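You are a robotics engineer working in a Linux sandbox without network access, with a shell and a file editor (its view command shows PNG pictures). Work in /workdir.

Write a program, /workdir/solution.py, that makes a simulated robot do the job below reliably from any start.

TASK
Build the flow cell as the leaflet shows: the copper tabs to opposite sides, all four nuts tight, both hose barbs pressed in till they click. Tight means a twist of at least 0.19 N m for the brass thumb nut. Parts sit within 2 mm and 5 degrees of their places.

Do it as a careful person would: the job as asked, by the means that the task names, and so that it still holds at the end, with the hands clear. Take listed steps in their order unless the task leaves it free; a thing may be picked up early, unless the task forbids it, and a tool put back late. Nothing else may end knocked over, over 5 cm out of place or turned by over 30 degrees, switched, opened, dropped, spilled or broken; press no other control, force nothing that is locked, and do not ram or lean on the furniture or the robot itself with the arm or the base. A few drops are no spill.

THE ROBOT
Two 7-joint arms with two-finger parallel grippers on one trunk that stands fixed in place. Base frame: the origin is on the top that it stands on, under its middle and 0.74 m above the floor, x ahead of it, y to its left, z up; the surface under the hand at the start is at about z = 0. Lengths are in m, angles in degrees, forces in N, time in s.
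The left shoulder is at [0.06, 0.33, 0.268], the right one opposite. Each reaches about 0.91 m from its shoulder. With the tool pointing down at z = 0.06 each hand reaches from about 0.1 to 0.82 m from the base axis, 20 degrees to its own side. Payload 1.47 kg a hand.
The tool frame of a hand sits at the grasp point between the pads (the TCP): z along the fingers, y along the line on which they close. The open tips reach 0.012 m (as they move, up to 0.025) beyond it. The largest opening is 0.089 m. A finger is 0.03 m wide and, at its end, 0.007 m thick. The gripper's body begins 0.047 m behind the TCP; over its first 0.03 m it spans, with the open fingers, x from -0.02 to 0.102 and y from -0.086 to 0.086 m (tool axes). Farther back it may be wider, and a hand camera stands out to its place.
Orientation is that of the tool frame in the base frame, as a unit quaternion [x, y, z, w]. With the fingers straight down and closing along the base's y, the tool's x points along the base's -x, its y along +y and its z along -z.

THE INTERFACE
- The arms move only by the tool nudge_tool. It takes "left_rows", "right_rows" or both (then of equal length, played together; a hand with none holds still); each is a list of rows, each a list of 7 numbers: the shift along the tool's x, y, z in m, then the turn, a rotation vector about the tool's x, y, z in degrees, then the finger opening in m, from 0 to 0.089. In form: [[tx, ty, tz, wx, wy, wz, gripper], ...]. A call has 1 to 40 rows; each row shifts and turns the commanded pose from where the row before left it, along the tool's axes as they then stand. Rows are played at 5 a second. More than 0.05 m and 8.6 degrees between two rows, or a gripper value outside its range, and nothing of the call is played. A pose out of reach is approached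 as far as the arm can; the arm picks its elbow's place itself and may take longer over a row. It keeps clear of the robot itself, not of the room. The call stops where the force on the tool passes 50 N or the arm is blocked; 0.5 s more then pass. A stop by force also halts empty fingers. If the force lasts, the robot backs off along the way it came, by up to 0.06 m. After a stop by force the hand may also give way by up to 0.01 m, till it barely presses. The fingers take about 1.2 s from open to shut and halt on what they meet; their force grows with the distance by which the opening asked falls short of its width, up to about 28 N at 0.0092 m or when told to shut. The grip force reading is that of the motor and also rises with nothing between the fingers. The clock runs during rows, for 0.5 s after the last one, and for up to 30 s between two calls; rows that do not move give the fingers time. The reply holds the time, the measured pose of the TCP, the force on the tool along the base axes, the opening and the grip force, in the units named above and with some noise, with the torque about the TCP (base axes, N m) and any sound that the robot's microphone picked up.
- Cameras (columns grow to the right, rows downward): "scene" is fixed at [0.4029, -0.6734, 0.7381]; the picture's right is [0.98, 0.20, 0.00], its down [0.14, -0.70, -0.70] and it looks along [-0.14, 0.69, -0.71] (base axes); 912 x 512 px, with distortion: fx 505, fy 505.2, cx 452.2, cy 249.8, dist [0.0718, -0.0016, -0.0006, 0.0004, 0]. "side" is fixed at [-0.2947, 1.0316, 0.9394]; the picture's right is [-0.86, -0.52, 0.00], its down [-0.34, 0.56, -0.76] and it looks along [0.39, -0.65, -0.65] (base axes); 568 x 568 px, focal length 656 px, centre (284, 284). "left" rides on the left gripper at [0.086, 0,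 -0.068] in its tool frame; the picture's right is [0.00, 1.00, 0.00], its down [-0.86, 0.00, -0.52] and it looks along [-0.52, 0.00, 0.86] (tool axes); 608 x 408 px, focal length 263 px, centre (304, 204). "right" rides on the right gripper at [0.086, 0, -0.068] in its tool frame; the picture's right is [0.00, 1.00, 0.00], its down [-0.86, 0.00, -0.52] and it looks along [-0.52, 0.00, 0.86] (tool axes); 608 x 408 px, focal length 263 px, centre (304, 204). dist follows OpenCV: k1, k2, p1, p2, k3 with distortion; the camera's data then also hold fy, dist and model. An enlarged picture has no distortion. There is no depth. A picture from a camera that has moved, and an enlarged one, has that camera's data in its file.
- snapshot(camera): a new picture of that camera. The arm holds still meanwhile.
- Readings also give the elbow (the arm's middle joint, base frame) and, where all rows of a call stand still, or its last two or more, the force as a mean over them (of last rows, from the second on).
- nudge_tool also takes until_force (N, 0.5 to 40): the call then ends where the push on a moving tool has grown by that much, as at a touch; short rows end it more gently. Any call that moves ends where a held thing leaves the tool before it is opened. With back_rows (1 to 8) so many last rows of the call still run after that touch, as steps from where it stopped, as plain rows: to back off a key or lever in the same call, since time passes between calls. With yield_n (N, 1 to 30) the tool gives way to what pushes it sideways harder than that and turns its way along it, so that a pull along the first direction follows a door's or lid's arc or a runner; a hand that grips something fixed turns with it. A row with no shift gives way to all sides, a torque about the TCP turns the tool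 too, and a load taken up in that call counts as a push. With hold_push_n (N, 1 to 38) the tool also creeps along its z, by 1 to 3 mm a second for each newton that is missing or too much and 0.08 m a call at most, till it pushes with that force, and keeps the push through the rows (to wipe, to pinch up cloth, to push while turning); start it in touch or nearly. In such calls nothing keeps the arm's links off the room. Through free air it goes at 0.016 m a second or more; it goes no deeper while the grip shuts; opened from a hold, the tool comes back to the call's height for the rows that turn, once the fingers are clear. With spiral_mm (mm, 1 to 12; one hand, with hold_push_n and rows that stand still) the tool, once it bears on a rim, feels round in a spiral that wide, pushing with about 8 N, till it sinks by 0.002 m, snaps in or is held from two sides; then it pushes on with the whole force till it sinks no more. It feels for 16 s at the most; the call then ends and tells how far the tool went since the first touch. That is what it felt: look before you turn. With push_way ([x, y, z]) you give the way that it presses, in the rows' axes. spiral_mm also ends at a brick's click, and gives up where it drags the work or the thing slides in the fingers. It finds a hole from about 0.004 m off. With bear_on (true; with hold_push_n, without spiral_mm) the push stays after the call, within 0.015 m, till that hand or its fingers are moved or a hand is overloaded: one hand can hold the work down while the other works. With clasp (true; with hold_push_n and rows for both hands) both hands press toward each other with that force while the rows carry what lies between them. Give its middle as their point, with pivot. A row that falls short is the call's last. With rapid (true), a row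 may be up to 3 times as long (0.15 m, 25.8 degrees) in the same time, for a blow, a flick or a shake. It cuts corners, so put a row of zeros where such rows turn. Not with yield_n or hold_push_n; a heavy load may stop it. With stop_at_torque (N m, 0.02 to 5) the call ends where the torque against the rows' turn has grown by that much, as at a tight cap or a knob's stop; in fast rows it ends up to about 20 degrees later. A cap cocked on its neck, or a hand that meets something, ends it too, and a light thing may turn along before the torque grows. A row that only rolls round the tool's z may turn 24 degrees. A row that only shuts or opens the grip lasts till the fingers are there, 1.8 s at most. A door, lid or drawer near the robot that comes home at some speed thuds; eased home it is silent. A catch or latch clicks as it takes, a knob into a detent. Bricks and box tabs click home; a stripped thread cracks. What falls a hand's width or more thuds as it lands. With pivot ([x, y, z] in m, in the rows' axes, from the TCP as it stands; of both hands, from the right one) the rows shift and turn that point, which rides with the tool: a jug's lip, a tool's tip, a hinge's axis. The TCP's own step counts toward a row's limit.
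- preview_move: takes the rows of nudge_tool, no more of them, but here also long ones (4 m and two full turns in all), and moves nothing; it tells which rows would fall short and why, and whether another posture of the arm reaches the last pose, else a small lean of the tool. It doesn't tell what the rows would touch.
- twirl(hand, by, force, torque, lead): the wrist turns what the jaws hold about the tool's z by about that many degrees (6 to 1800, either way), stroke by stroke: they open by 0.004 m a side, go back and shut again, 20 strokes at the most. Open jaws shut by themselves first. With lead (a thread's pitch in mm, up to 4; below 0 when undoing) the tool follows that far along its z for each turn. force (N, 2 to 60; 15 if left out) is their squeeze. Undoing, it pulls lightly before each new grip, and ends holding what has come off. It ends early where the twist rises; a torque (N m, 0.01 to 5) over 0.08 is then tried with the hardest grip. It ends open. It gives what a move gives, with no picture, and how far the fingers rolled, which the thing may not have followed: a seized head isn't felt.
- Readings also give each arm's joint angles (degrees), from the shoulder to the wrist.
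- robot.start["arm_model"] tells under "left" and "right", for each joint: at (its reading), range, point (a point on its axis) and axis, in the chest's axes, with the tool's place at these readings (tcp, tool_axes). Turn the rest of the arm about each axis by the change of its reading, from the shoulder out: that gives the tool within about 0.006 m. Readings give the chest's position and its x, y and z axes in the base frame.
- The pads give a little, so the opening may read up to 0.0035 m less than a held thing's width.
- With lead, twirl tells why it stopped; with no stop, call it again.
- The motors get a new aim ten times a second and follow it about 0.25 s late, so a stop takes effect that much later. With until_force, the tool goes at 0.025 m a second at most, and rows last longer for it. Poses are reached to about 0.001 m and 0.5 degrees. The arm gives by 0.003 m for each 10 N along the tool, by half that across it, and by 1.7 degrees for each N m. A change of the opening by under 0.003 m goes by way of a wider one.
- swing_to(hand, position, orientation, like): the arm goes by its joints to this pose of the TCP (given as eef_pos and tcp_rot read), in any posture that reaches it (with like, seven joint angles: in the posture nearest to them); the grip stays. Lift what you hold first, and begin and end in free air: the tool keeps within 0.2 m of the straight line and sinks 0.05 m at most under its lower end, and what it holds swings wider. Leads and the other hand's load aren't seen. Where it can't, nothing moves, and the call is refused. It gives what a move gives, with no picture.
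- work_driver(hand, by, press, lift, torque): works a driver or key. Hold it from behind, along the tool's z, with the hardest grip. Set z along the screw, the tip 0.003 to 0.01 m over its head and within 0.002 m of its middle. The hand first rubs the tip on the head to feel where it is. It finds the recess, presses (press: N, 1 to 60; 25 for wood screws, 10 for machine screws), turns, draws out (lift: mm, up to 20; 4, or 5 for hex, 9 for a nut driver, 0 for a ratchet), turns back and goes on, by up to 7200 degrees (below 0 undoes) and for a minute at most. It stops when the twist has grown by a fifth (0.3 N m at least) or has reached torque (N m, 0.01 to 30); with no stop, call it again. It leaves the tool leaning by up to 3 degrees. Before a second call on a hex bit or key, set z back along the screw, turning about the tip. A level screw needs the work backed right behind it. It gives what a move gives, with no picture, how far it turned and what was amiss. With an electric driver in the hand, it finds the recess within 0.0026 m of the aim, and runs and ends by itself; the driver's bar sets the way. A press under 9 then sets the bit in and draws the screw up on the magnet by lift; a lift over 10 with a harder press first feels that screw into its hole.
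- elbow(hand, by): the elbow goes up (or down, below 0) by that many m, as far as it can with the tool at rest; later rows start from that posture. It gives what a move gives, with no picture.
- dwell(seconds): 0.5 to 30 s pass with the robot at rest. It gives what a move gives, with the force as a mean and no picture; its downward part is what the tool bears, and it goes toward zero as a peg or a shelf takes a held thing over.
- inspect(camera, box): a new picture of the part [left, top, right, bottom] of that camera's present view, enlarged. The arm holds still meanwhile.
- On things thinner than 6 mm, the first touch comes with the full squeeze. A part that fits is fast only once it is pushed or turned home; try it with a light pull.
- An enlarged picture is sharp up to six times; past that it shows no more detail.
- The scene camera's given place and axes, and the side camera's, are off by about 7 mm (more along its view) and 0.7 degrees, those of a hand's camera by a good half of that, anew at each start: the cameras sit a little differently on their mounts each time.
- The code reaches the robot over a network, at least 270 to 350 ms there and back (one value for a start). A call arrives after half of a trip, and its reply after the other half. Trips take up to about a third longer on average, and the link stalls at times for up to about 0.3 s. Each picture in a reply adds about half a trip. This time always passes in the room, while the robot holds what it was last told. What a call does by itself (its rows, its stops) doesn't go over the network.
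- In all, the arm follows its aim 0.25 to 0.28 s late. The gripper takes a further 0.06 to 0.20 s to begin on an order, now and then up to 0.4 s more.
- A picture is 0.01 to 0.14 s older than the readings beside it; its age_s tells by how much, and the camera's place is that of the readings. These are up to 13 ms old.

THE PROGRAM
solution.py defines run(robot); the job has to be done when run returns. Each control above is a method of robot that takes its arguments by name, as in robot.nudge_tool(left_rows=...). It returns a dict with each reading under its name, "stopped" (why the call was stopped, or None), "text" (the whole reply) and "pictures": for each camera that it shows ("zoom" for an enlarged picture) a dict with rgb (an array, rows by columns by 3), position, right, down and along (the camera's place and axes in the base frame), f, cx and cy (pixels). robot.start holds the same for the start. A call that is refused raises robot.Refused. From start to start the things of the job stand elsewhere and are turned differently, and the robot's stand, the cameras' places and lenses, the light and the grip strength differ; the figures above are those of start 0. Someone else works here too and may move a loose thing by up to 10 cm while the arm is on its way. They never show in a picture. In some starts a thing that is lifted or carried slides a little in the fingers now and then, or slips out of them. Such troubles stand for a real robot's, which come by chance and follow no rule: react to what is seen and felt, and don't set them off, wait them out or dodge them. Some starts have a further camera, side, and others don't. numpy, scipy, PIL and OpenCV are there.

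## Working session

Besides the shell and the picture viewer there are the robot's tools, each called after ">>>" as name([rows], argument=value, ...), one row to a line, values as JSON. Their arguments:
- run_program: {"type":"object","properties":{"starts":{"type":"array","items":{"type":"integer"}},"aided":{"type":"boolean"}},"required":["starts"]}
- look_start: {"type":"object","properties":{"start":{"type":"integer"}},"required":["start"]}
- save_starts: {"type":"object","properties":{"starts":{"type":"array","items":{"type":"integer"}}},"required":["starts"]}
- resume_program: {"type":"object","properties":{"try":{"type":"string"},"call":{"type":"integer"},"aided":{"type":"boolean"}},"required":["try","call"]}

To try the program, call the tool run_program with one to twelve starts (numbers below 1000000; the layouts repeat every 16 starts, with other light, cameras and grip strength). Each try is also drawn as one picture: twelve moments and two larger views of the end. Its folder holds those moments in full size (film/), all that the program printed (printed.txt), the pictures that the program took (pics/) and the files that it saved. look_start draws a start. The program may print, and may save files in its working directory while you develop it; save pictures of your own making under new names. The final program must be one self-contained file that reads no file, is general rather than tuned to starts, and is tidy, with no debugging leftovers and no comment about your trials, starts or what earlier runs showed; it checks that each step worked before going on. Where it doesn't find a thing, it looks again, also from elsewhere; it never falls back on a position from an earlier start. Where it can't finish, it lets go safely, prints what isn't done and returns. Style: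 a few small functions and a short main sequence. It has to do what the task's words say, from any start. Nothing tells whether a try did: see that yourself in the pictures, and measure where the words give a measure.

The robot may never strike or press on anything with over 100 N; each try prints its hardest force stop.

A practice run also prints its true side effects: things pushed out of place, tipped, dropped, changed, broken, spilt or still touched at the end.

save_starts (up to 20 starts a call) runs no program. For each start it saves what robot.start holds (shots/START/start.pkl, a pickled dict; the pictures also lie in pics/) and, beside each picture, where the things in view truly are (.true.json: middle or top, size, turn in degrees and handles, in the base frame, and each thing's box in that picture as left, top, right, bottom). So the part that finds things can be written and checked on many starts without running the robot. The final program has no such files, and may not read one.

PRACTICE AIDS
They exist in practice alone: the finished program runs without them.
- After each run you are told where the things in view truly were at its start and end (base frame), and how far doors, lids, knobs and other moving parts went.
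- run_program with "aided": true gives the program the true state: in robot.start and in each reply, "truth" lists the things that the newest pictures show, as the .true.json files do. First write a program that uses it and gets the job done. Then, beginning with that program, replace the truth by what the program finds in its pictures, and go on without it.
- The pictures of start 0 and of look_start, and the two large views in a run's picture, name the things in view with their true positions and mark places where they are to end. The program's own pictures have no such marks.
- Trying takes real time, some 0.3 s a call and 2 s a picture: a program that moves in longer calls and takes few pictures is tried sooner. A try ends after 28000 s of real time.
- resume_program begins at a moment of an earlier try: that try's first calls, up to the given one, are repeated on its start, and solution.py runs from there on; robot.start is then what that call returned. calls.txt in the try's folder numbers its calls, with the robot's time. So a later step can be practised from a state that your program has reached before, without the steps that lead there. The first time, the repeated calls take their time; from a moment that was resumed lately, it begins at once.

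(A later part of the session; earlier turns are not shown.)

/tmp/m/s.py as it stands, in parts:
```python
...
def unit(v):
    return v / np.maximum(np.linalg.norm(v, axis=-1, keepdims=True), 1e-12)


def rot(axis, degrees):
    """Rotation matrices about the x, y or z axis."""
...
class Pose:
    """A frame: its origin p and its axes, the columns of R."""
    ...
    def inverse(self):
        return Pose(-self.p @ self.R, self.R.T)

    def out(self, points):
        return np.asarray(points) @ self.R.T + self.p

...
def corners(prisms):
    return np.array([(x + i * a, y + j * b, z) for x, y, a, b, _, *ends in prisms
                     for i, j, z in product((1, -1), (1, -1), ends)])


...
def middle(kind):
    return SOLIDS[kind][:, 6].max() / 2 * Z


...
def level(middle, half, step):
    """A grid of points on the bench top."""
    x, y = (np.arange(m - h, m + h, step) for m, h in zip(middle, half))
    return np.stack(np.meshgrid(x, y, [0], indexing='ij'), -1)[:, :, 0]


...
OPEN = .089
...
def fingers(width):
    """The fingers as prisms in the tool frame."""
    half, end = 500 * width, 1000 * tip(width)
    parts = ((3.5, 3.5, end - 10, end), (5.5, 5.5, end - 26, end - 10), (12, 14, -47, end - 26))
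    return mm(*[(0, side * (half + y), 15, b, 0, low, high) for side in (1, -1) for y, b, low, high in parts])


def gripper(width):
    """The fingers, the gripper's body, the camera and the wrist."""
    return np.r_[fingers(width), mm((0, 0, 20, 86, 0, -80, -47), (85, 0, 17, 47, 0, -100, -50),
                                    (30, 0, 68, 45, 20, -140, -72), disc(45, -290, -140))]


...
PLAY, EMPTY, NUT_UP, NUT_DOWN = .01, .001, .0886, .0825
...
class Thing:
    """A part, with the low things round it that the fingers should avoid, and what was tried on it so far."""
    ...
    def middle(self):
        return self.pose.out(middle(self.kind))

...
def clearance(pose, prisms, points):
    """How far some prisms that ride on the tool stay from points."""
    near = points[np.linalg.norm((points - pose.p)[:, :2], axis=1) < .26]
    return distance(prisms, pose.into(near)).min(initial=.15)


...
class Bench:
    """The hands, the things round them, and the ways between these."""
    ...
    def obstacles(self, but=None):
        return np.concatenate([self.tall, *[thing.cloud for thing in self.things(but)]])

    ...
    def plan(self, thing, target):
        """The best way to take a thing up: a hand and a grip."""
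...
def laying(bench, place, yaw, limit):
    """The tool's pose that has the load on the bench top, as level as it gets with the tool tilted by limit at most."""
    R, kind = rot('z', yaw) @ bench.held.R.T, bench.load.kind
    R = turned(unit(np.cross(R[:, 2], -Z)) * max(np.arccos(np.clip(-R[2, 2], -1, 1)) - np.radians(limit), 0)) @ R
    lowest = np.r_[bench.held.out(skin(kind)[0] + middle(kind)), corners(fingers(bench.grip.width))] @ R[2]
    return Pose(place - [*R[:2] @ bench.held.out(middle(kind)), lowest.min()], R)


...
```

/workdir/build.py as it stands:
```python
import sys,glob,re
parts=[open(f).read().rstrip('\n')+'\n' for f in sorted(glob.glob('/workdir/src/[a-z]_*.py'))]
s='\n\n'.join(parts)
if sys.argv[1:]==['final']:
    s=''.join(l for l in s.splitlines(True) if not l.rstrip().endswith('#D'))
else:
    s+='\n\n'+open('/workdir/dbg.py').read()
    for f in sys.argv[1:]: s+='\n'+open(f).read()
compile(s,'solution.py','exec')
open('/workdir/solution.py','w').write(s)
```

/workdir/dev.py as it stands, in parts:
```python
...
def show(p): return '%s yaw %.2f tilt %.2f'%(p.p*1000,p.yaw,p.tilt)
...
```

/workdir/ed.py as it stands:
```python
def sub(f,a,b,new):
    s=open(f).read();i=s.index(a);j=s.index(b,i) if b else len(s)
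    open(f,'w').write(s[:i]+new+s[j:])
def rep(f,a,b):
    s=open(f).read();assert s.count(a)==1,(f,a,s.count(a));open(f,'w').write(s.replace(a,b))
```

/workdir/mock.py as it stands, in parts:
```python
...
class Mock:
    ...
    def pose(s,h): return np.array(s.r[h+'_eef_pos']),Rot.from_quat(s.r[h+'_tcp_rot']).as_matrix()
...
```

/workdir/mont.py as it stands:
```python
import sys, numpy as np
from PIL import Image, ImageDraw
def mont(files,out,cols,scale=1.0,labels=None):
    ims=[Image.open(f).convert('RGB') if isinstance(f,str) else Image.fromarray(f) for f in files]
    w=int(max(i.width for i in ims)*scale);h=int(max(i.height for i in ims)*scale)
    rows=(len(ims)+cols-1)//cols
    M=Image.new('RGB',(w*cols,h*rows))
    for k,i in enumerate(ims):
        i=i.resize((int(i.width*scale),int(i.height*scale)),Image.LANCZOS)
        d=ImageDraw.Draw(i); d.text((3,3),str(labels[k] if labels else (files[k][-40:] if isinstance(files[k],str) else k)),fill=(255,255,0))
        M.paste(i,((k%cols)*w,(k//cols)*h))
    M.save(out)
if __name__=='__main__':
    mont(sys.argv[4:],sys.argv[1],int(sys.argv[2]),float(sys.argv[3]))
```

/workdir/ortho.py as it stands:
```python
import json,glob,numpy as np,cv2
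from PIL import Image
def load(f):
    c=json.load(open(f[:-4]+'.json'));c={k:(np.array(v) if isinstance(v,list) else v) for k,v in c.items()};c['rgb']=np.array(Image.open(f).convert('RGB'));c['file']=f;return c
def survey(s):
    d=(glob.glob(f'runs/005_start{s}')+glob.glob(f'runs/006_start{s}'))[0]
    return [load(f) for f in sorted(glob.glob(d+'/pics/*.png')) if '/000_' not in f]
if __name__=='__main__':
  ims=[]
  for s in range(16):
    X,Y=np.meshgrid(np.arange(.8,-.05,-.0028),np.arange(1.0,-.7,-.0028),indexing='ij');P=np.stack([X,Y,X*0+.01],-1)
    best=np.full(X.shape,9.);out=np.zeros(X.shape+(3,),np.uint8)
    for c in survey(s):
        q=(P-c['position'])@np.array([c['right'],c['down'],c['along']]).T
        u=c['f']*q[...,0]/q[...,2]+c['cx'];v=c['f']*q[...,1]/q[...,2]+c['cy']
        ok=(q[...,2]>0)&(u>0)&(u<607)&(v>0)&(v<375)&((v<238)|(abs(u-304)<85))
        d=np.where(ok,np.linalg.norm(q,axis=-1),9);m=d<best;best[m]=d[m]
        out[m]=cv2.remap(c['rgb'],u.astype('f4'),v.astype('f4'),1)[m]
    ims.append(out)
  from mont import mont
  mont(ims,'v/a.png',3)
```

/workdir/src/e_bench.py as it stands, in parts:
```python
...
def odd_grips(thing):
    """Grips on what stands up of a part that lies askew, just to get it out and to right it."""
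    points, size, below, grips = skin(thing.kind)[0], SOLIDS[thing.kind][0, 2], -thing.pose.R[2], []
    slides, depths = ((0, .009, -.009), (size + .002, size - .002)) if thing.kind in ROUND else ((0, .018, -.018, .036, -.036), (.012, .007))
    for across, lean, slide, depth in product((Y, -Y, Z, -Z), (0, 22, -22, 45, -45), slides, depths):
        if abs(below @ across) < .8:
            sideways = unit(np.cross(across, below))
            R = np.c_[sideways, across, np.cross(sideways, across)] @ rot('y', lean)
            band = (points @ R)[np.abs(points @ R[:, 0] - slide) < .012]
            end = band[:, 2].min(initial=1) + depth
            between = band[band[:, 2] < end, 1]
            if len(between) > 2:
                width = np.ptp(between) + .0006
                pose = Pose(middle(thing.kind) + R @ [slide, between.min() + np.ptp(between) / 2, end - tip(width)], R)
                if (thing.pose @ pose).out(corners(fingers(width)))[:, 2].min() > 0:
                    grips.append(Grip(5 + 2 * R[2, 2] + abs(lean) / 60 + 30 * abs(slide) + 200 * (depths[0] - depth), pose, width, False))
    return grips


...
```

View /workdir/v/a.png

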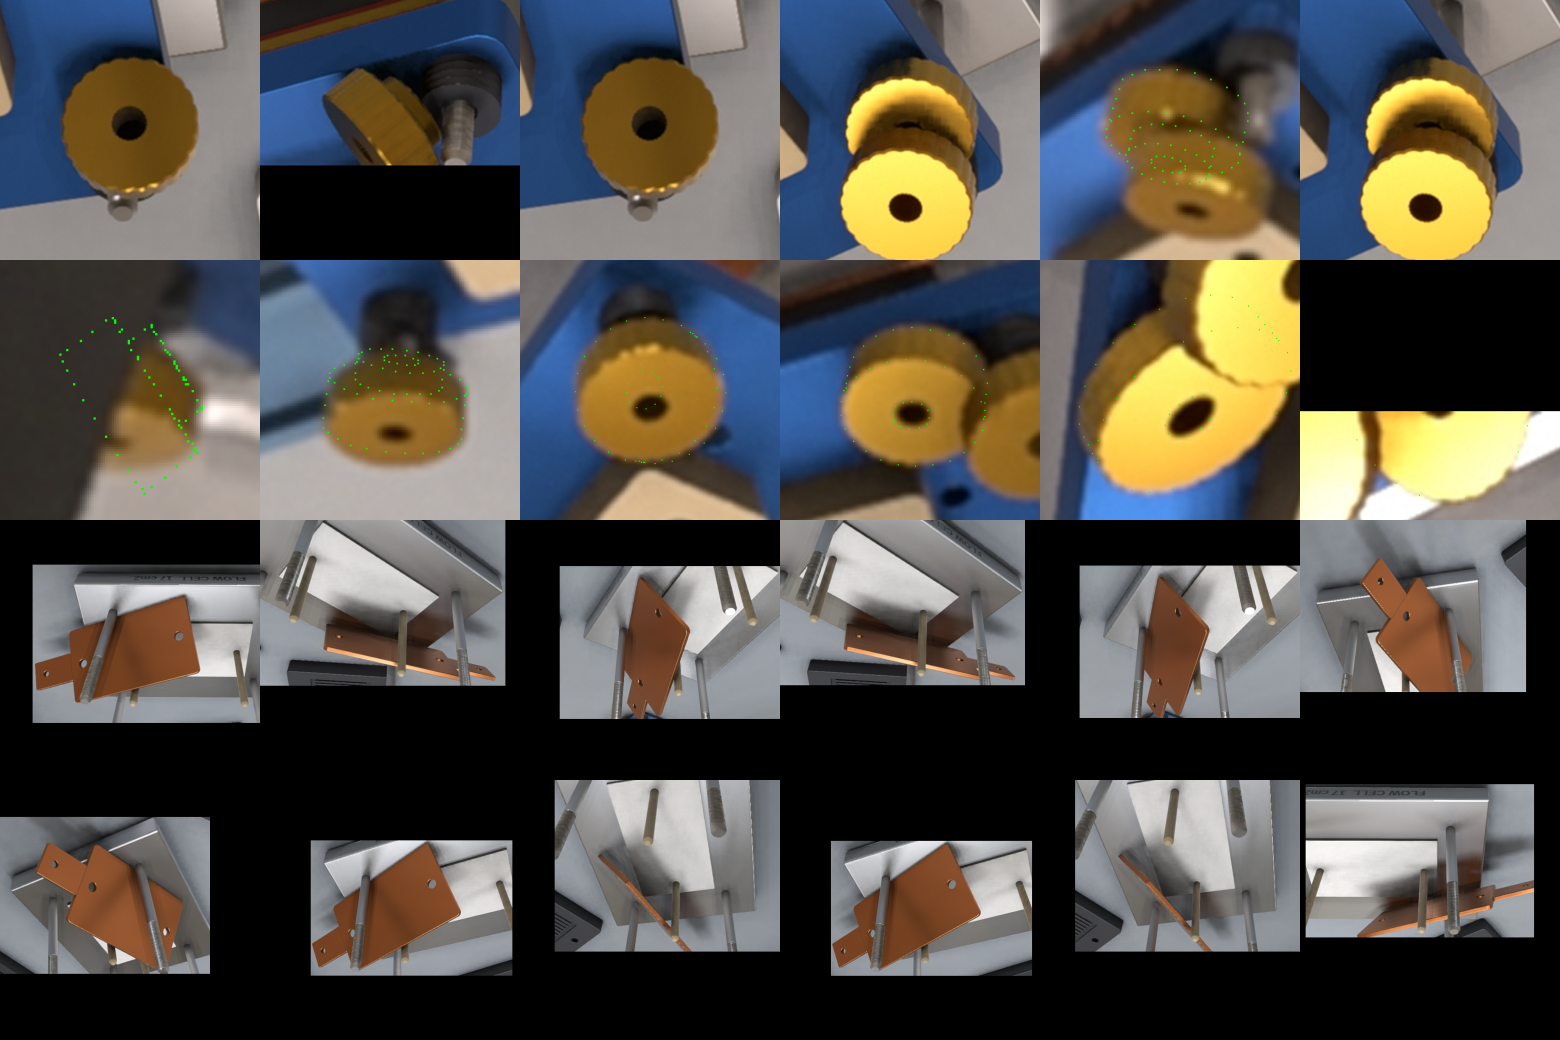

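```bash
cd /workdir && cat > t8.py <<'E'
from dev import *
from mock import Mock
import time
def bench_at(x,y):
    b=Bench(Mock(4));b.able=list(b.hands);b.busy=b.hands[0];b.base=Thing('base',Pose((x,y,0),rot('z',90)));b.wall=x+.425
    g=level((.3,.1),(.2,.5),.02).reshape(-1,3);b.vacant=g
    return b
def trial(b,kind,mid,R,seatp):
    th=Thing(kind,Pose(np.array(mid)/1e3-R@middle(kind),R));b.loose=[th]
    for i in range(3):
        t=time.time();hand,grip=b.plan(th,b.base.pose@seatp)
        if not hand: print(kind,'NO GRIP');break
        tool=th.pose@grip.pose
        print(kind,'%.1fs'%(time.time()-t),hand.name,'cost %.1f'%grip.cost,'w %.1f'%(grip.width*1e3),grip.final,'in part',grip.pose.p*1e3,'tool',show(tool),tool.R[:,2],'gap %.1f'%(1e3*clearance(tool,gripper(grip.width+PLAY),b.obstacles(th))))
        if not grip.final:
            b.load,b.grip,b.held,b.busy=th,grip,grip.pose.inverse(),hand
            for lim in(50,30):
                T=laying(b,np.array([.3,.3,0]),0,lim);print('     laid',lim,show(T),'part',show(T@b.held))
            b.load=None
        th.failures.append((hand,tool.R))
def frame(yaw,z):
    z=unit(np.array(z,float));x=rot('z',yaw)@X;x=unit(x-z*(x@z));return np.c_[x,np.cross(z,x),z]
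b=bench_at(.2605,.0794)
trial(b,'collector',(278.1,118.6,38.3),frame(110.4,(.78,.29,.55)),Pose((0,0,.019)))
trial(b,'collector',(400,118.6,1.5),frame(110.4,(0,0,-1)),Pose((0,0,.019)))
trial(b,'graphite',(400,118.6,26),frame(50,(0.77,-.64,0)),Pose((0,0,.022)))
trial(b,'end plate',(400,218.6,13),frame(50,(0,0,-1)),Pose((0,0,.063)))
trial(b,'barb',(400,218.6,7),frame(50,(0.77,-.64,0)),Pose((.017,0,.0805)))
trial(b,'washer',(400,218.6,8),frame(50,(0.77,-.64,0)),Pose((.0524,.0332,.075)))
trial(b,'nut',(400,218.6,12.8),frame(50,(0.77,-.64,0)),Pose((.0524,.0332,.0886)))
trial(b,'nut',(400,218.6,6.5),frame(50,(0,0,-1)),Pose((.0524,.0332,.0886)))
b=bench_at(.31,.48)
b.built=[Thing('end plate',b.base.pose@Pose((0,0,.063))),Thing('washer',b.base.pose@Pose((-.0524,-.0332,.075)))]
trial(b,'nut',(346.4,439.8,86),frame(0,(.07,.78,.63)),Pose((-.0524,-.0332,.0886)))
E
python3 t8.py
```

```text
collector 0.5s right cost 6.1 w 3.1 False in part [-36.    38.22   1.51] tool [270.9   77.51  70.19] yaw 110.39 tilt 33.46 [ 0.52  0.19 -0.83] gap 9.2
     laid 50 [264.   329.28  41.38] yaw -0.00 tilt 50.00 part [300.   300.96  15.65] yaw -0.00 tilt 40.00
     laid 30 [264.   319.11  55.45] yaw -0.00 tilt 30.00 part [300.  301.3  21.6] yaw -0.00 tilt 60.00
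collector 0.4s right cost 6.1 w 3.1 False in part [-36.    38.22   1.51] tool [270.9   77.51  70.19] yaw -69.61 tilt 33.46 [ 0.52  0.19 -0.83] gap 9.2
     laid 50 [264.   329.28  41.38] yaw 180.00 tilt 50.00 part [300.   300.96  15.65] yaw -0.00 tilt 40.00
     laid 30 [264.   319.11  55.45] yaw 180.00 tilt 30.00 part [300.  301.3  21.6] yaw -0.00 tilt 60.00
collector 0.4s left cost 5.4 w 3.0 False in part [-16.12  39.9    1.5 ] tool [263.1   95.83  71.58] yaw 122.95 tilt 39.33 [ 0.35  0.53 -0.77] gap 0.1
     laid 50 [287.65 330.56  52.29] yaw 22.00 tilt 50.00 part [299.64 300.89  23.48] yaw 4.80 tilt 40.00
     laid 30 [291.94 319.95  70.12] yaw 22.00 tilt 30.00 part [299.51 301.2   32.1 ] yaw 10.58 tilt 60.00
collector NO GRIP
graphite 0.4s left cost 5.0 w 12.1 False in part [ 0.   38.64  6.02] tool [400.02 118.59  64.64] yaw -129.73 tilt 0.00 [ 0.  0. -1.] gap 39.0
     laid 50 [300.   329.59  45.1 ] yaw 180.00 tilt 50.00 part [300.   303.86  15.65] yaw 0.00 tilt 40.00
     laid 30 [300.   319.3   57.73] yaw 180.00 tilt 30.00 part [300.   305.2   21.25] yaw 0.00 tilt 60.00
graphite 0.4s left cost 5.0 w 12.1 False in part [ 0.   38.64  6.02] tool [400.02 118.59  64.64] yaw 50.27 tilt 0.00 [ 0.  0. -1.] gap 39.0
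     laid 50 [300.   329.59  45.1 ] yaw 0.00 tilt 50.00 part [300.   303.86  15.65] yaw 0.00 tilt 40.00
     laid 30 [300.   319.3   57.73] yaw 0.00 tilt 30.00 part [300.   305.2   21.25] yaw 0.00 tilt 60.00
graphite 0.3s right cost 5.0 w 12.1 False in part [ 0.   38.64  6.02] tool [400.02 118.59  64.64] yaw 50.27 tilt 0.00 [ 0.  0. -1.] gap 39.0
     laid 50 [300.   329.59  45.1 ] yaw 0.00 tilt 50.00 part [300.   303.86  15.65] yaw 0.00 tilt 40.00
     laid 30 [300.   319.3   57.73] yaw 0.00 tilt 30.00 part [300.   305.2   21.25] yaw 0.00 tilt 60.00
end plate 0.4s right cost 7.0 w 90.1 False in part [0.   0.01 0.66] tool [400.01 218.59  25.34] yaw 50.00 tilt 0.00 [ 0.  0. -1.] gap 93.9
     laid 50 [300.   300.01  47.  ] yaw 0.00 tilt 0.00 part [300.   300.    46.34] yaw 0.00 tilt 0.00
     laid 30 [300.   300.01  47.  ] yaw 0.00 tilt 0.00 part [300.   300.    46.34] yaw 0.00 tilt 0.00
end plate 0.4s left cost 7.0 w 90.1 False in part [0.   0.01 0.66] tool [400.01 218.59  25.34] yaw 50.00 tilt 0.00 [ 0.  0. -1.] gap 93.9
     laid 50 [300.   300.01  47.  ] yaw 0.00 tilt 0.00 part [300.   300.    46.34] yaw 0.00 tilt 0.00
     laid 30 [300.   300.01  47.  ] yaw 0.00 tilt 0.00 part [300.   300.    46.34] yaw 0.00 tilt 0.00
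end plate 0.4s left cost 7.0 w 90.1 False in part [0.   0.01 0.66] tool [400.01 218.59  25.34] yaw -130.00 tilt 0.00 [ 0.  0. -1.] gap 29.8
     laid 50 [300.   300.01  47.  ] yaw 180.00 tilt 0.00 part [300.   300.    46.34] yaw 0.00 tilt 0.00
     laid 30 [300.   300.01  47.  ] yaw 180.00 tilt 0.00 part [300.   300.    46.34] yaw 0.00 tilt 0.00
barb 0.3s left cost 4.5 w 14.0 True in part [ 0.   10.58 39.26] tool [416.93 204.53  17.58] yaw 140.27 tilt 45.00 [-0.54  0.45 -0.71] gap 77.0
barb 0.2s right cost 4.5 w 14.0 True in part [ 0.   10.58 39.26] tool [416.93 204.53  17.58] yaw 140.27 tilt 45.00 [-0.54  0.45 -0.71] gap 77.0
barb 0.2s left cost 5.0 w 34.7 False in part [ 0.   22.01 17.25] tool [400.   218.6   29.01] yaw 50.27 tilt 0.00 [ 0.  0. -1.] gap 89.9
     laid 50 [300.   316.86  34.32] yaw 0.00 tilt 50.00 part [300.   311.09   6.96] yaw 0.00 tilt 40.00
     laid 30 [300.   311.01  33.28] yaw 0.00 tilt 30.00 part [300.   314.94   5.6 ] yaw 0.00 tilt 60.00
washer 0.2s left cost 5.0 w 8.1 False in part [ 0.   22.46  4.  ] tool [400.   218.6   30.46] yaw 50.27 tilt 0.00 [ 0.  0. -1.] gap 90.0
     laid 50 [300.   317.21  24.37] yaw 0.00 tilt 50.00 part [300.   302.57   6.87] yaw 0.00 tilt 40.00
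     laid 30 [300.   311.23  27.58] yaw 0.00 tilt 30.00 part [300.   303.46   6.13] yaw 0.00 tilt 60.00
washer 0.2s left cost 5.0 w 8.1 False in part [ 0.   22.46  4.  ] tool [400.   218.6   30.46] yaw -129.73 tilt 0.00 [ 0.  0. -1.] gap 29.7
     laid 50 [300.   317.21  24.37] yaw 180.00 tilt 50.00 part [300.   302.57   6.87] yaw 0.00 tilt 40.00
     laid 30 [300.   311.23  27.58] yaw 180.00 tilt 30.00 part [300.   303.46   6.13] yaw 0.00 tilt 60.00
washer 0.2s right cost 5.0 w 8.1 False in part [ 0.   22.46  4.  ] tool [400.   218.6   30.46] yaw 50.27 tilt 0.00 [ 0.  0. -1.] gap 90.0
     laid 50 [300.   317.21  24.37] yaw 0.00 tilt 50.00 part [300.   302.57   6.87] yaw 0.00 tilt 40.00
     laid 30 [300.   311.23  27.58] yaw 0.00 tilt 30.00 part [300.   303.46   6.13] yaw 0.00 tilt 60.00
nut 0.3s right cost 5.0 w 13.1 False in part [ 0.   22.63  6.52] tool [400.02 218.58  35.43] yaw 50.27 tilt 0.00 [ 0.  0. -1.] gap 90.0
     laid 50 [300.   317.32  26.43] yaw 0.00 tilt 50.00 part [300.   304.18   6.88] yaw 0.00 tilt 40.00
     laid 30 [300.   311.3   31.13] yaw 0.00 tilt 30.00 part [300.   305.63   8.26] yaw 0.00 tilt 60.00
nut 0.2s left cost 5.0 w 13.1 False in part [ 0.   22.63  6.52] tool [400.02 218.58  35.43] yaw 50.27 tilt 0.00 [ 0.  0. -1.] gap 90.0
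     laid 50 [300.   317.32  26.43] yaw 0.00 tilt 50.00 part [300.   304.18   6.88] yaw 0.00 tilt 40.00
     laid 30 [300.   311.3   31.13] yaw 0.00 tilt 30.00 part [300.   305.63   8.26] yaw 0.00 tilt 60.00
nut 0.2s left cost 5.0 w 13.1 False in part [ 0.   22.63  6.52] tool [400.02 218.58  35.43] yaw -129.73 tilt 0.00 [ 0.  0. -1.] gap 29.7
     laid 50 [300.   317.32  26.43] yaw 180.00 tilt 50.00 part [300.   304.18   6.88] yaw 0.00 tilt 40.00
     laid 30 [300.   311.3   31.13] yaw 180.00 tilt 30.00 part [300.   305.63   8.26] yaw 0.00 tilt 60.00
nut 0.1s left cost 7.8 w 25.6 False in part [  0.    -0.   -13.81] tool [400.   218.6   26.81] yaw 50.00 tilt 0.00 [ 0.  0. -1.] gap 90.0
     laid 50 [300. 300.  47.] yaw 0.00 tilt 0.00 part [300.   300.    60.81] yaw 0.00 tilt 0.00
     laid 30 [300. 300.  47.] yaw 0.00 tilt 0.00 part [300.   300.    60.81] yaw 0.00 tilt 0.00
nut 0.1s left cost 7.8 w 25.6 False in part [  0.    -0.   -13.81] tool [400.   218.6   26.81] yaw -130.00 tilt 0.00 [ 0.  0. -1.] gap 29.8
     laid 50 [300. 300.  47.] yaw 180.00 tilt 0.00 part [300.   300.    60.81] yaw 0.00 tilt 0.00
     laid 30 [300. 300.  47.] yaw 180.00 tilt 0.00 part [300.   300.    60.81] yaw 0.00 tilt 0.00
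nut 0.1s right cost 7.8 w 25.6 False in part [  0.    -0.   -13.81] tool [400.   218.6   26.81] yaw 50.00 tilt 0.00 [ 0.  0. -1.] gap 90.0
     laid 50 [300. 300.  47.] yaw 0.00 tilt 0.00 part [300.   300.    60.81] yaw 0.00 tilt 0.00
     laid 30 [300. 300.  47.] yaw 0.00 tilt 0.00 part [300.   300.    60.81] yaw 0.00 tilt 0.00
nut 0.3s left cost 0.0 w 25.6 True in part [ 0.    0.   32.37] tool [348.2  459.88 102.21] yaw 131.13 tilt 51.18 [-0.07 -0.78 -0.63] gap 0.6
nut 0.3s left cost 0.0 w 25.6 True in part [ 0.    0.   32.37] tool [348.2  459.88 102.21] yaw -48.87 tilt 51.18 [-0.07 -0.78 -0.63] gap 0.6
nut 0.9s left cost 0.0 w 25.6 True in part [ 0.    0.   32.37] tool [348.2  459.88 102.21] yaw -48.87 tilt 51.18 [-0.07 -0.78 -0.63] gap 0.6
```

```bash
cd /workdir && for s in 0 2 9; do echo == $s; grep -n "==== barb" runs/023_start$s/log.txt | head -3; awk '/==== barb/{f=1} f' runs/023_start$s/log.txt | grep -A9 "entry" | cut -c1-230 | head -24; done
```

```text
== 0
1150:1068 2739s ==== barb (440.0 -352.5 0.0 y0.0 t0.0)
1185:1101 2797s ==== barb (400.0 22.5 0.0 y0.0 t0.0)
1096 2790s entry (17.6 -0.1 85.0 y-120.1 t0.3) [0. 0.]
1097 2793s     r nudge 10 {'until_force': 8} (309.4 98.1 114.8 y74.7 t0.2) F [-0.4  2.4  0.2] w14.1/28 J [55 13 5 121 -2 46 -14] {'stopped': 'stopped in row 10 (right hand): FORCE', 'heard': 'snap', 'stopped in row 10 (right hand)
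1097 2793s seated (18.3 -0.3 81.7 y-120.2 t0.1) True
1098 2794s     r nudge 2  (309.4 98.1 114.8 y74.7 t0.2) F [ 0.6  0.2 -0.3] w19.7/0 J   
1099 2796s     r nudge 4  (308.3 97.6 126.7 y74.7 t0.4) F [ 0.2 -0.5  0.2] w19.7/0 J   
1100 2797s     r nudge 2  (307.7 99.0 166.8 y74.7 t0.4) F [-0.4  0.7  0.9] w19.7/0 J   
1101 2797s mark (309.3 80.7 63.0 y89.8 t0.0) 0.863
1101 2797s cell barb (18.8 -0.1 81.5 y-120.2 t0.7) 0.741 moved 2.327
1101 2797s ==== barb (400.0 22.5 0.0 y0.0 t0.0)
1103 2802s     r nudge 6  (414.4 102.8 167.1 y79.8 t10.8) F [-0.5  0.1  0.8] w88.7/0 J [50 28 3 88 -7 74 -24]  
--
1127 2844s entry (-17.0 0.2 83.8 y-79.9 t0.2) [0. 0.]
1128 2846s     r nudge 10 {'until_force': 8} (309.1 62.6 115.9 y160.0 t0.3) F [-0.5 -0.7  0.3] w14.0/28 J [49 8 9 127 -2 45 -101] {'stopped': 'stopped in row 6 (right hand): FORCE', 'heard': 'snap', 'stopped in row 6 (right hand)'
1128 2846s seated (-17.6 0.6 81.9 y-79.8 t0.4) True
1129 2847s     r nudge 2  (309.8 63.8 115.7 y159.9 t0.6) F [-0.3 -0.8  0. ] w20.1/0 J   
1130 2849s     r nudge 4  (309.5 63.5 128.2 y159.9 t0.6) F [-0.1  0.3  0.1] w20.1/0 J   
1131 2850s     r nudge 2  (309.8 61.5 168.7 y160.0 t0.4) F [-0.4 -0.1 -0.3] w20.1/0 J   
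1132 2850s mark (308.8 80.6 63.0 y89.7 t0.0) 0.928
1132 2850s cell barb (-17.7 0.8 81.6 y-80.0 t0.8) 0.756 moved 1.837
1134 2853s     l nudge 4  (193.7 621.3 347.5 y65.0 t0.2) F [ 0.5 -0.1  1. ] w36.1/0 J   
1136 2860s     r nudge 32  (192.6 -620.7 346.5 y-65.3 t0.4) F [-0.3  0.2 -0.5] w20.1/0 J [-32 -35 -24 126 -13 87 14]  
== 2
1568:1426 3132s ==== barb (347.5 67.5 0.0 y0.0 t0.0)
1602:1457 3185s ==== barb (345.0 110.0 0.0 y0.0 t0.0)
1452 3178s entry (17.6 0.1 83.9 y80.2 t0.3) [0. 0.]
1453 3180s     r nudge 10 {'until_force': 8} (311.1 298.5 117.6 y110.2 t0.0) F [-0.7  3.8  0.2] w13.7/24 J [38 66 65 60 -57 82 -20] {'stopped': 'stopped in row 6 (right hand): FORCE', 'heard': 'snap', 'stopped in row 6 (right hand
1453 3180s seated (18.0 -0.1 82.0 y80.2 t0.3) True
1454 3182s     r nudge 2  (311.5 297.2 117.7 y109.7 t0.5) F [ 0.2  0.6 -0.9] w20.2/0 J   
1455 3183s     r nudge 4  (310.5 297.8 129.6 y109.7 t0.5) F [ 0.2  0.8 -0.7] w20.2/0 J   
1456 3185s     r nudge 2  (312.6 297.6 168.9 y109.7 t0.4) F [ 0.   0.7 -0.5] w20.2/0 J   
1457 3185s mark (310.3 280.7 63.0 y90.0 t0.0) 0.608
1457 3185s cell barb (18.3 -0.2 81.4 y80.1 t0.9) 0.733 moved 1.894
1457 3185s ==== barb (345.0 110.0 0.0 y0.0 t0.0)
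1458 3188s     r elbow 0 {'by': 0.2} (312.9 297.3 168.6 y109.7 t0.4) F [-0.4  0.  -0.5] w20.2/0 J  {'right hand out of reach, approached as far as the arm can': 'row 1'} 
--
1482 3231s entry (-16.7 -0.2 92.3 y39.9 t0.5) [0. 0.]
1483 3232s     r nudge 2 {'until_force': 6} (311.1 262.9 127.4 y-65.0 t0.4) F [-0.5  0.  -0.7] w14.1/24 J   
1484 3232s mark (311.5 280.7 63.0 y90.0 t0.0) 0.683
1484 3232s cell barb (-18.0 -0.5 94.2 y39.7 t0.9) 0.807 moved 0.650
1485 3234s     r nudge 2  (310.9 264.0 125.3 y-64.5 t0.2) F [0.  0.3 2.2] w14.1/24 J   
1486 3236s     r nudge 9 {'until_force': 8} (311.5 265.8 125.3 y-64.5 t0.1) F [-0.6  0.3  2.1] w14.1/24 J [82 42 -22 76 16 65 123] {'stopped': 'stopped in row 8 (right hand): FORCE', 'stopped in row 8 (right hand)': "the force on 
1486 3236s entry (-14.9 -1.0 92.1 y40.2 t0.3) [0. 0.]
1487 3238s     r nudge 2 {'until_force': 6} (310.2 263.0 127.5 y-64.9 t0.7) F [-0.9  0.8 -0.1] w14.1/24 J   
1488 3238s mark (311.6 281.0 63.0 y90.0 t0.0) 0.684
1488 3238s cell barb (-18.2 0.8 94.4 y39.6 t0.7) 0.778 moved 0.269
1489 3240s     r nudge 2  (310.7 264.0 125.3 y-64.5 t0.8) F [0.2 0.3 2.5] w14.1/24 J   
1490 3241s     r nudge 2  (310.9 264.5 125.3 y-64.5 t1.0) F [ 0.7 -1.   3.9] w14.1/24 J   
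1491 3242s     r nudge 2  (310.7 265.0 125.2 y-64.5 t0.5) F [ 0.7 -0.1  3.6] w14.1/24 J   
== 9
1186:1119 2785s ==== barb (560.0 60.0 0.0 y0.0 t0.0)
1221:1150 2837s ==== barb (259.4 347.7 77.6 y114.0 t0.0)
1255:1184 2910s ==== barb (457.5 65.0 0.0 y0.0 t0.0)
1145 2831s entry (17.0 0.6 83.1 y20.2 t0.4) [0. 0.]
1146 2833s     l nudge 9 {'until_force': 8} (260.2 347.4 117.2 y39.3 t0.6) F [ 0.2 -1.1  1.1] w14.0/29 J [0 -55 -6 177 -6 58 38] {'stopped': 'stopped in row 6 (left hand): FORCE', 'heard': 'snap', 'stopped in row 6 (left hand)': "
1146 2833s seated (16.9 0.4 80.1 y20.2 t0.4) True
1147 2834s     l nudge 2  (260.8 348.1 117.1 y39.3 t0.6) F [0.2 0.8 0.4] w20.0/0 J   
1148 2836s     l nudge 4  (260.1 347.9 129.1 y39.3 t0.6) F [-0.6 -0.3 -0.3] w20.0/0 J   
1149 2837s     l nudge 2  (260.6 347.3 169.2 y39.3 t0.6) F [-0.5  0.   0.6] w20.0/0 J   
1150 2837s mark (259.8 330.2 63.0 y90.7 t0.0) 0.675
1150 2837s cell barb (17.6 0.2 77.6 y23.3 t4.3) 0.712 moved 2.897
1150 2837s TROUBLE putting in the barb it is not seen in its place
1150 2837s ==== barb (259.4 347.7 77.6 y114.0 t0.0)
--
1211 2962s entry (-17.0 0.6 89.7 y-60.3 t0.1) [0. 0.]
1212 2963s     r nudge 2 {'until_force': 6} (260.4 313.2 128.4 y15.7 t0.4) F [-0.1  0.3  0.3] w13.9/28 J   
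1213 2963s mark (260.1 331.4 63.0 y90.5 t0.0) 0.760
1213 2963s cell barb (-17.3 0.4 94.1 y-59.9 t0.1) 0.741 moved 0.523
1214 2965s     r nudge 2  (261.7 313.4 125.5 y15.7 t0.4) F [-0.5  0.1 -0.8] w13.9/28 J   
1215 2966s     r nudge 2  (260.2 313.3 125.4 y15.7 t0.4) F [-0.5 -0.4 -0.2] w13.9/28 J   
1216 2968s     r nudge 2  (260.9 313.9 125.2 y15.7 t0.4) F [-0.6 -0.3 -0.3] w13.9/28 J   
1217 2970s     r nudge 8 {'until_force': 8} (260.9 314.7 124.6 y15.5 t0.5) F [-0.1 -0.5  1.5] w13.9/28 J [-83 -56 134 63 38 75 40] {'stopped': 'stopped in row 8 (right hand): FORCE', 'stopped in row 8 (right hand)': "the force on 
1217 2970s entry (-15.6 -0.3 90.3 y-60.1 t0.4) [0. 0.]
1218 2972s     r nudge 2 {'until_force': 6} (260.6 314.1 128.4 y15.9 t0.6) F [-0.4  0.2 -0.2] w13.9/29 J   
1219 2972s mark (260.3 331.2 63.0 y90.5 t0.0) 0.744
1219 2972s cell barb (-16.6 0.1 94.8 y-59.8 t0.5) 0.783 moved 0.902
1220 2974s     r nudge 2  (260.6 314.3 124.5 y15.9 t0.6) F [ 0.  -0.6  0.2] w13.9/28 J   
```

```bash
cd /workdir && python3 - <<'E'
from ed import *
rep('src/e_bench.py',"""                if (thing.pose @ pose).out(corners(fingers(width)))[:, 2].min() > 0:
""","""                if R[2, 2] < .8 and width < OPEN - PLAY and (thing.pose @ pose).out(corners(fingers(width)))[:, 2].min() > 0:
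""")
E
python3 build.py && python3 t8.py | grep -v laid | tail -12 | cut -c1-150; rm -rf src_v3; cp -r src src_v3
```

```text
washer 0.2s right cost 5.0 w 8.1 False in part [ 0.   22.46  4.  ] tool [400.   218.6   30.46] yaw 50.27 tilt 0.00 [ 0.  0. -1.] gap 90.0
washer 0.2s left cost 5.0 w 8.1 False in part [ 0.   22.46  4.  ] tool [400.   218.6   30.46] yaw 50.27 tilt 0.00 [ 0.  0. -1.] gap 90.0
washer 0.2s left cost 5.0 w 8.1 False in part [ 0.   22.46  4.  ] tool [400.   218.6   30.46] yaw -129.73 tilt 0.00 [ 0.  0. -1.] gap 29.7
nut 0.3s left cost 5.0 w 13.1 False in part [ 0.   22.63  6.52] tool [400.02 218.58  35.43] yaw 50.27 tilt 0.00 [ 0.  0. -1.] gap 90.0
nut 0.2s left cost 5.0 w 13.1 False in part [ 0.   22.63  6.52] tool [400.02 218.58  35.43] yaw -129.73 tilt 0.00 [ 0.  0. -1.] gap 29.7
nut 0.2s right cost 5.0 w 13.1 False in part [ 0.   22.63  6.52] tool [400.02 218.58  35.43] yaw 50.27 tilt 0.00 [ 0.  0. -1.] gap 90.0
nut 0.0s left cost 8.2 w 25.6 False in part [ 10.16  -0.   -16.38] tool [406.53 226.38  29.38] yaw -130.00 tilt 45.00 [-0.45 -0.54 -0.71] gap 87.7
nut 0.0s right cost 8.2 w 25.6 False in part [-10.19  -0.   -16.41] tool [393.45 210.8   29.41] yaw 50.00 tilt 45.00 [ 0.45  0.54 -0.71] gap 2.0
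nut 0.0s left cost 8.2 w 25.6 False in part [-10.19  -0.   -16.41] tool [393.45 210.8   29.41] yaw 50.00 tilt 45.00 [ 0.45  0.54 -0.71] gap 2.0
nut 0.3s left cost 0.0 w 25.6 True in part [ 0.    0.   32.37] tool [348.2  459.88 102.21] yaw 131.13 tilt 51.18 [-0.07 -0.78 -0.63] gap 0.6
nut 0.3s left cost 0.0 w 25.6 True in part [ 0.    0.   32.37] tool [348.2  459.88 102.21] yaw -48.87 tilt 51.18 [-0.07 -0.78 -0.63] gap 0.6
nut 0.7s left cost 0.0 w 25.6 True in part [ 0.    0.   32.37] tool [348.2  459.88 102.21] yaw -48.87 tilt 51.18 [-0.07 -0.78 -0.63] gap 0.6
```

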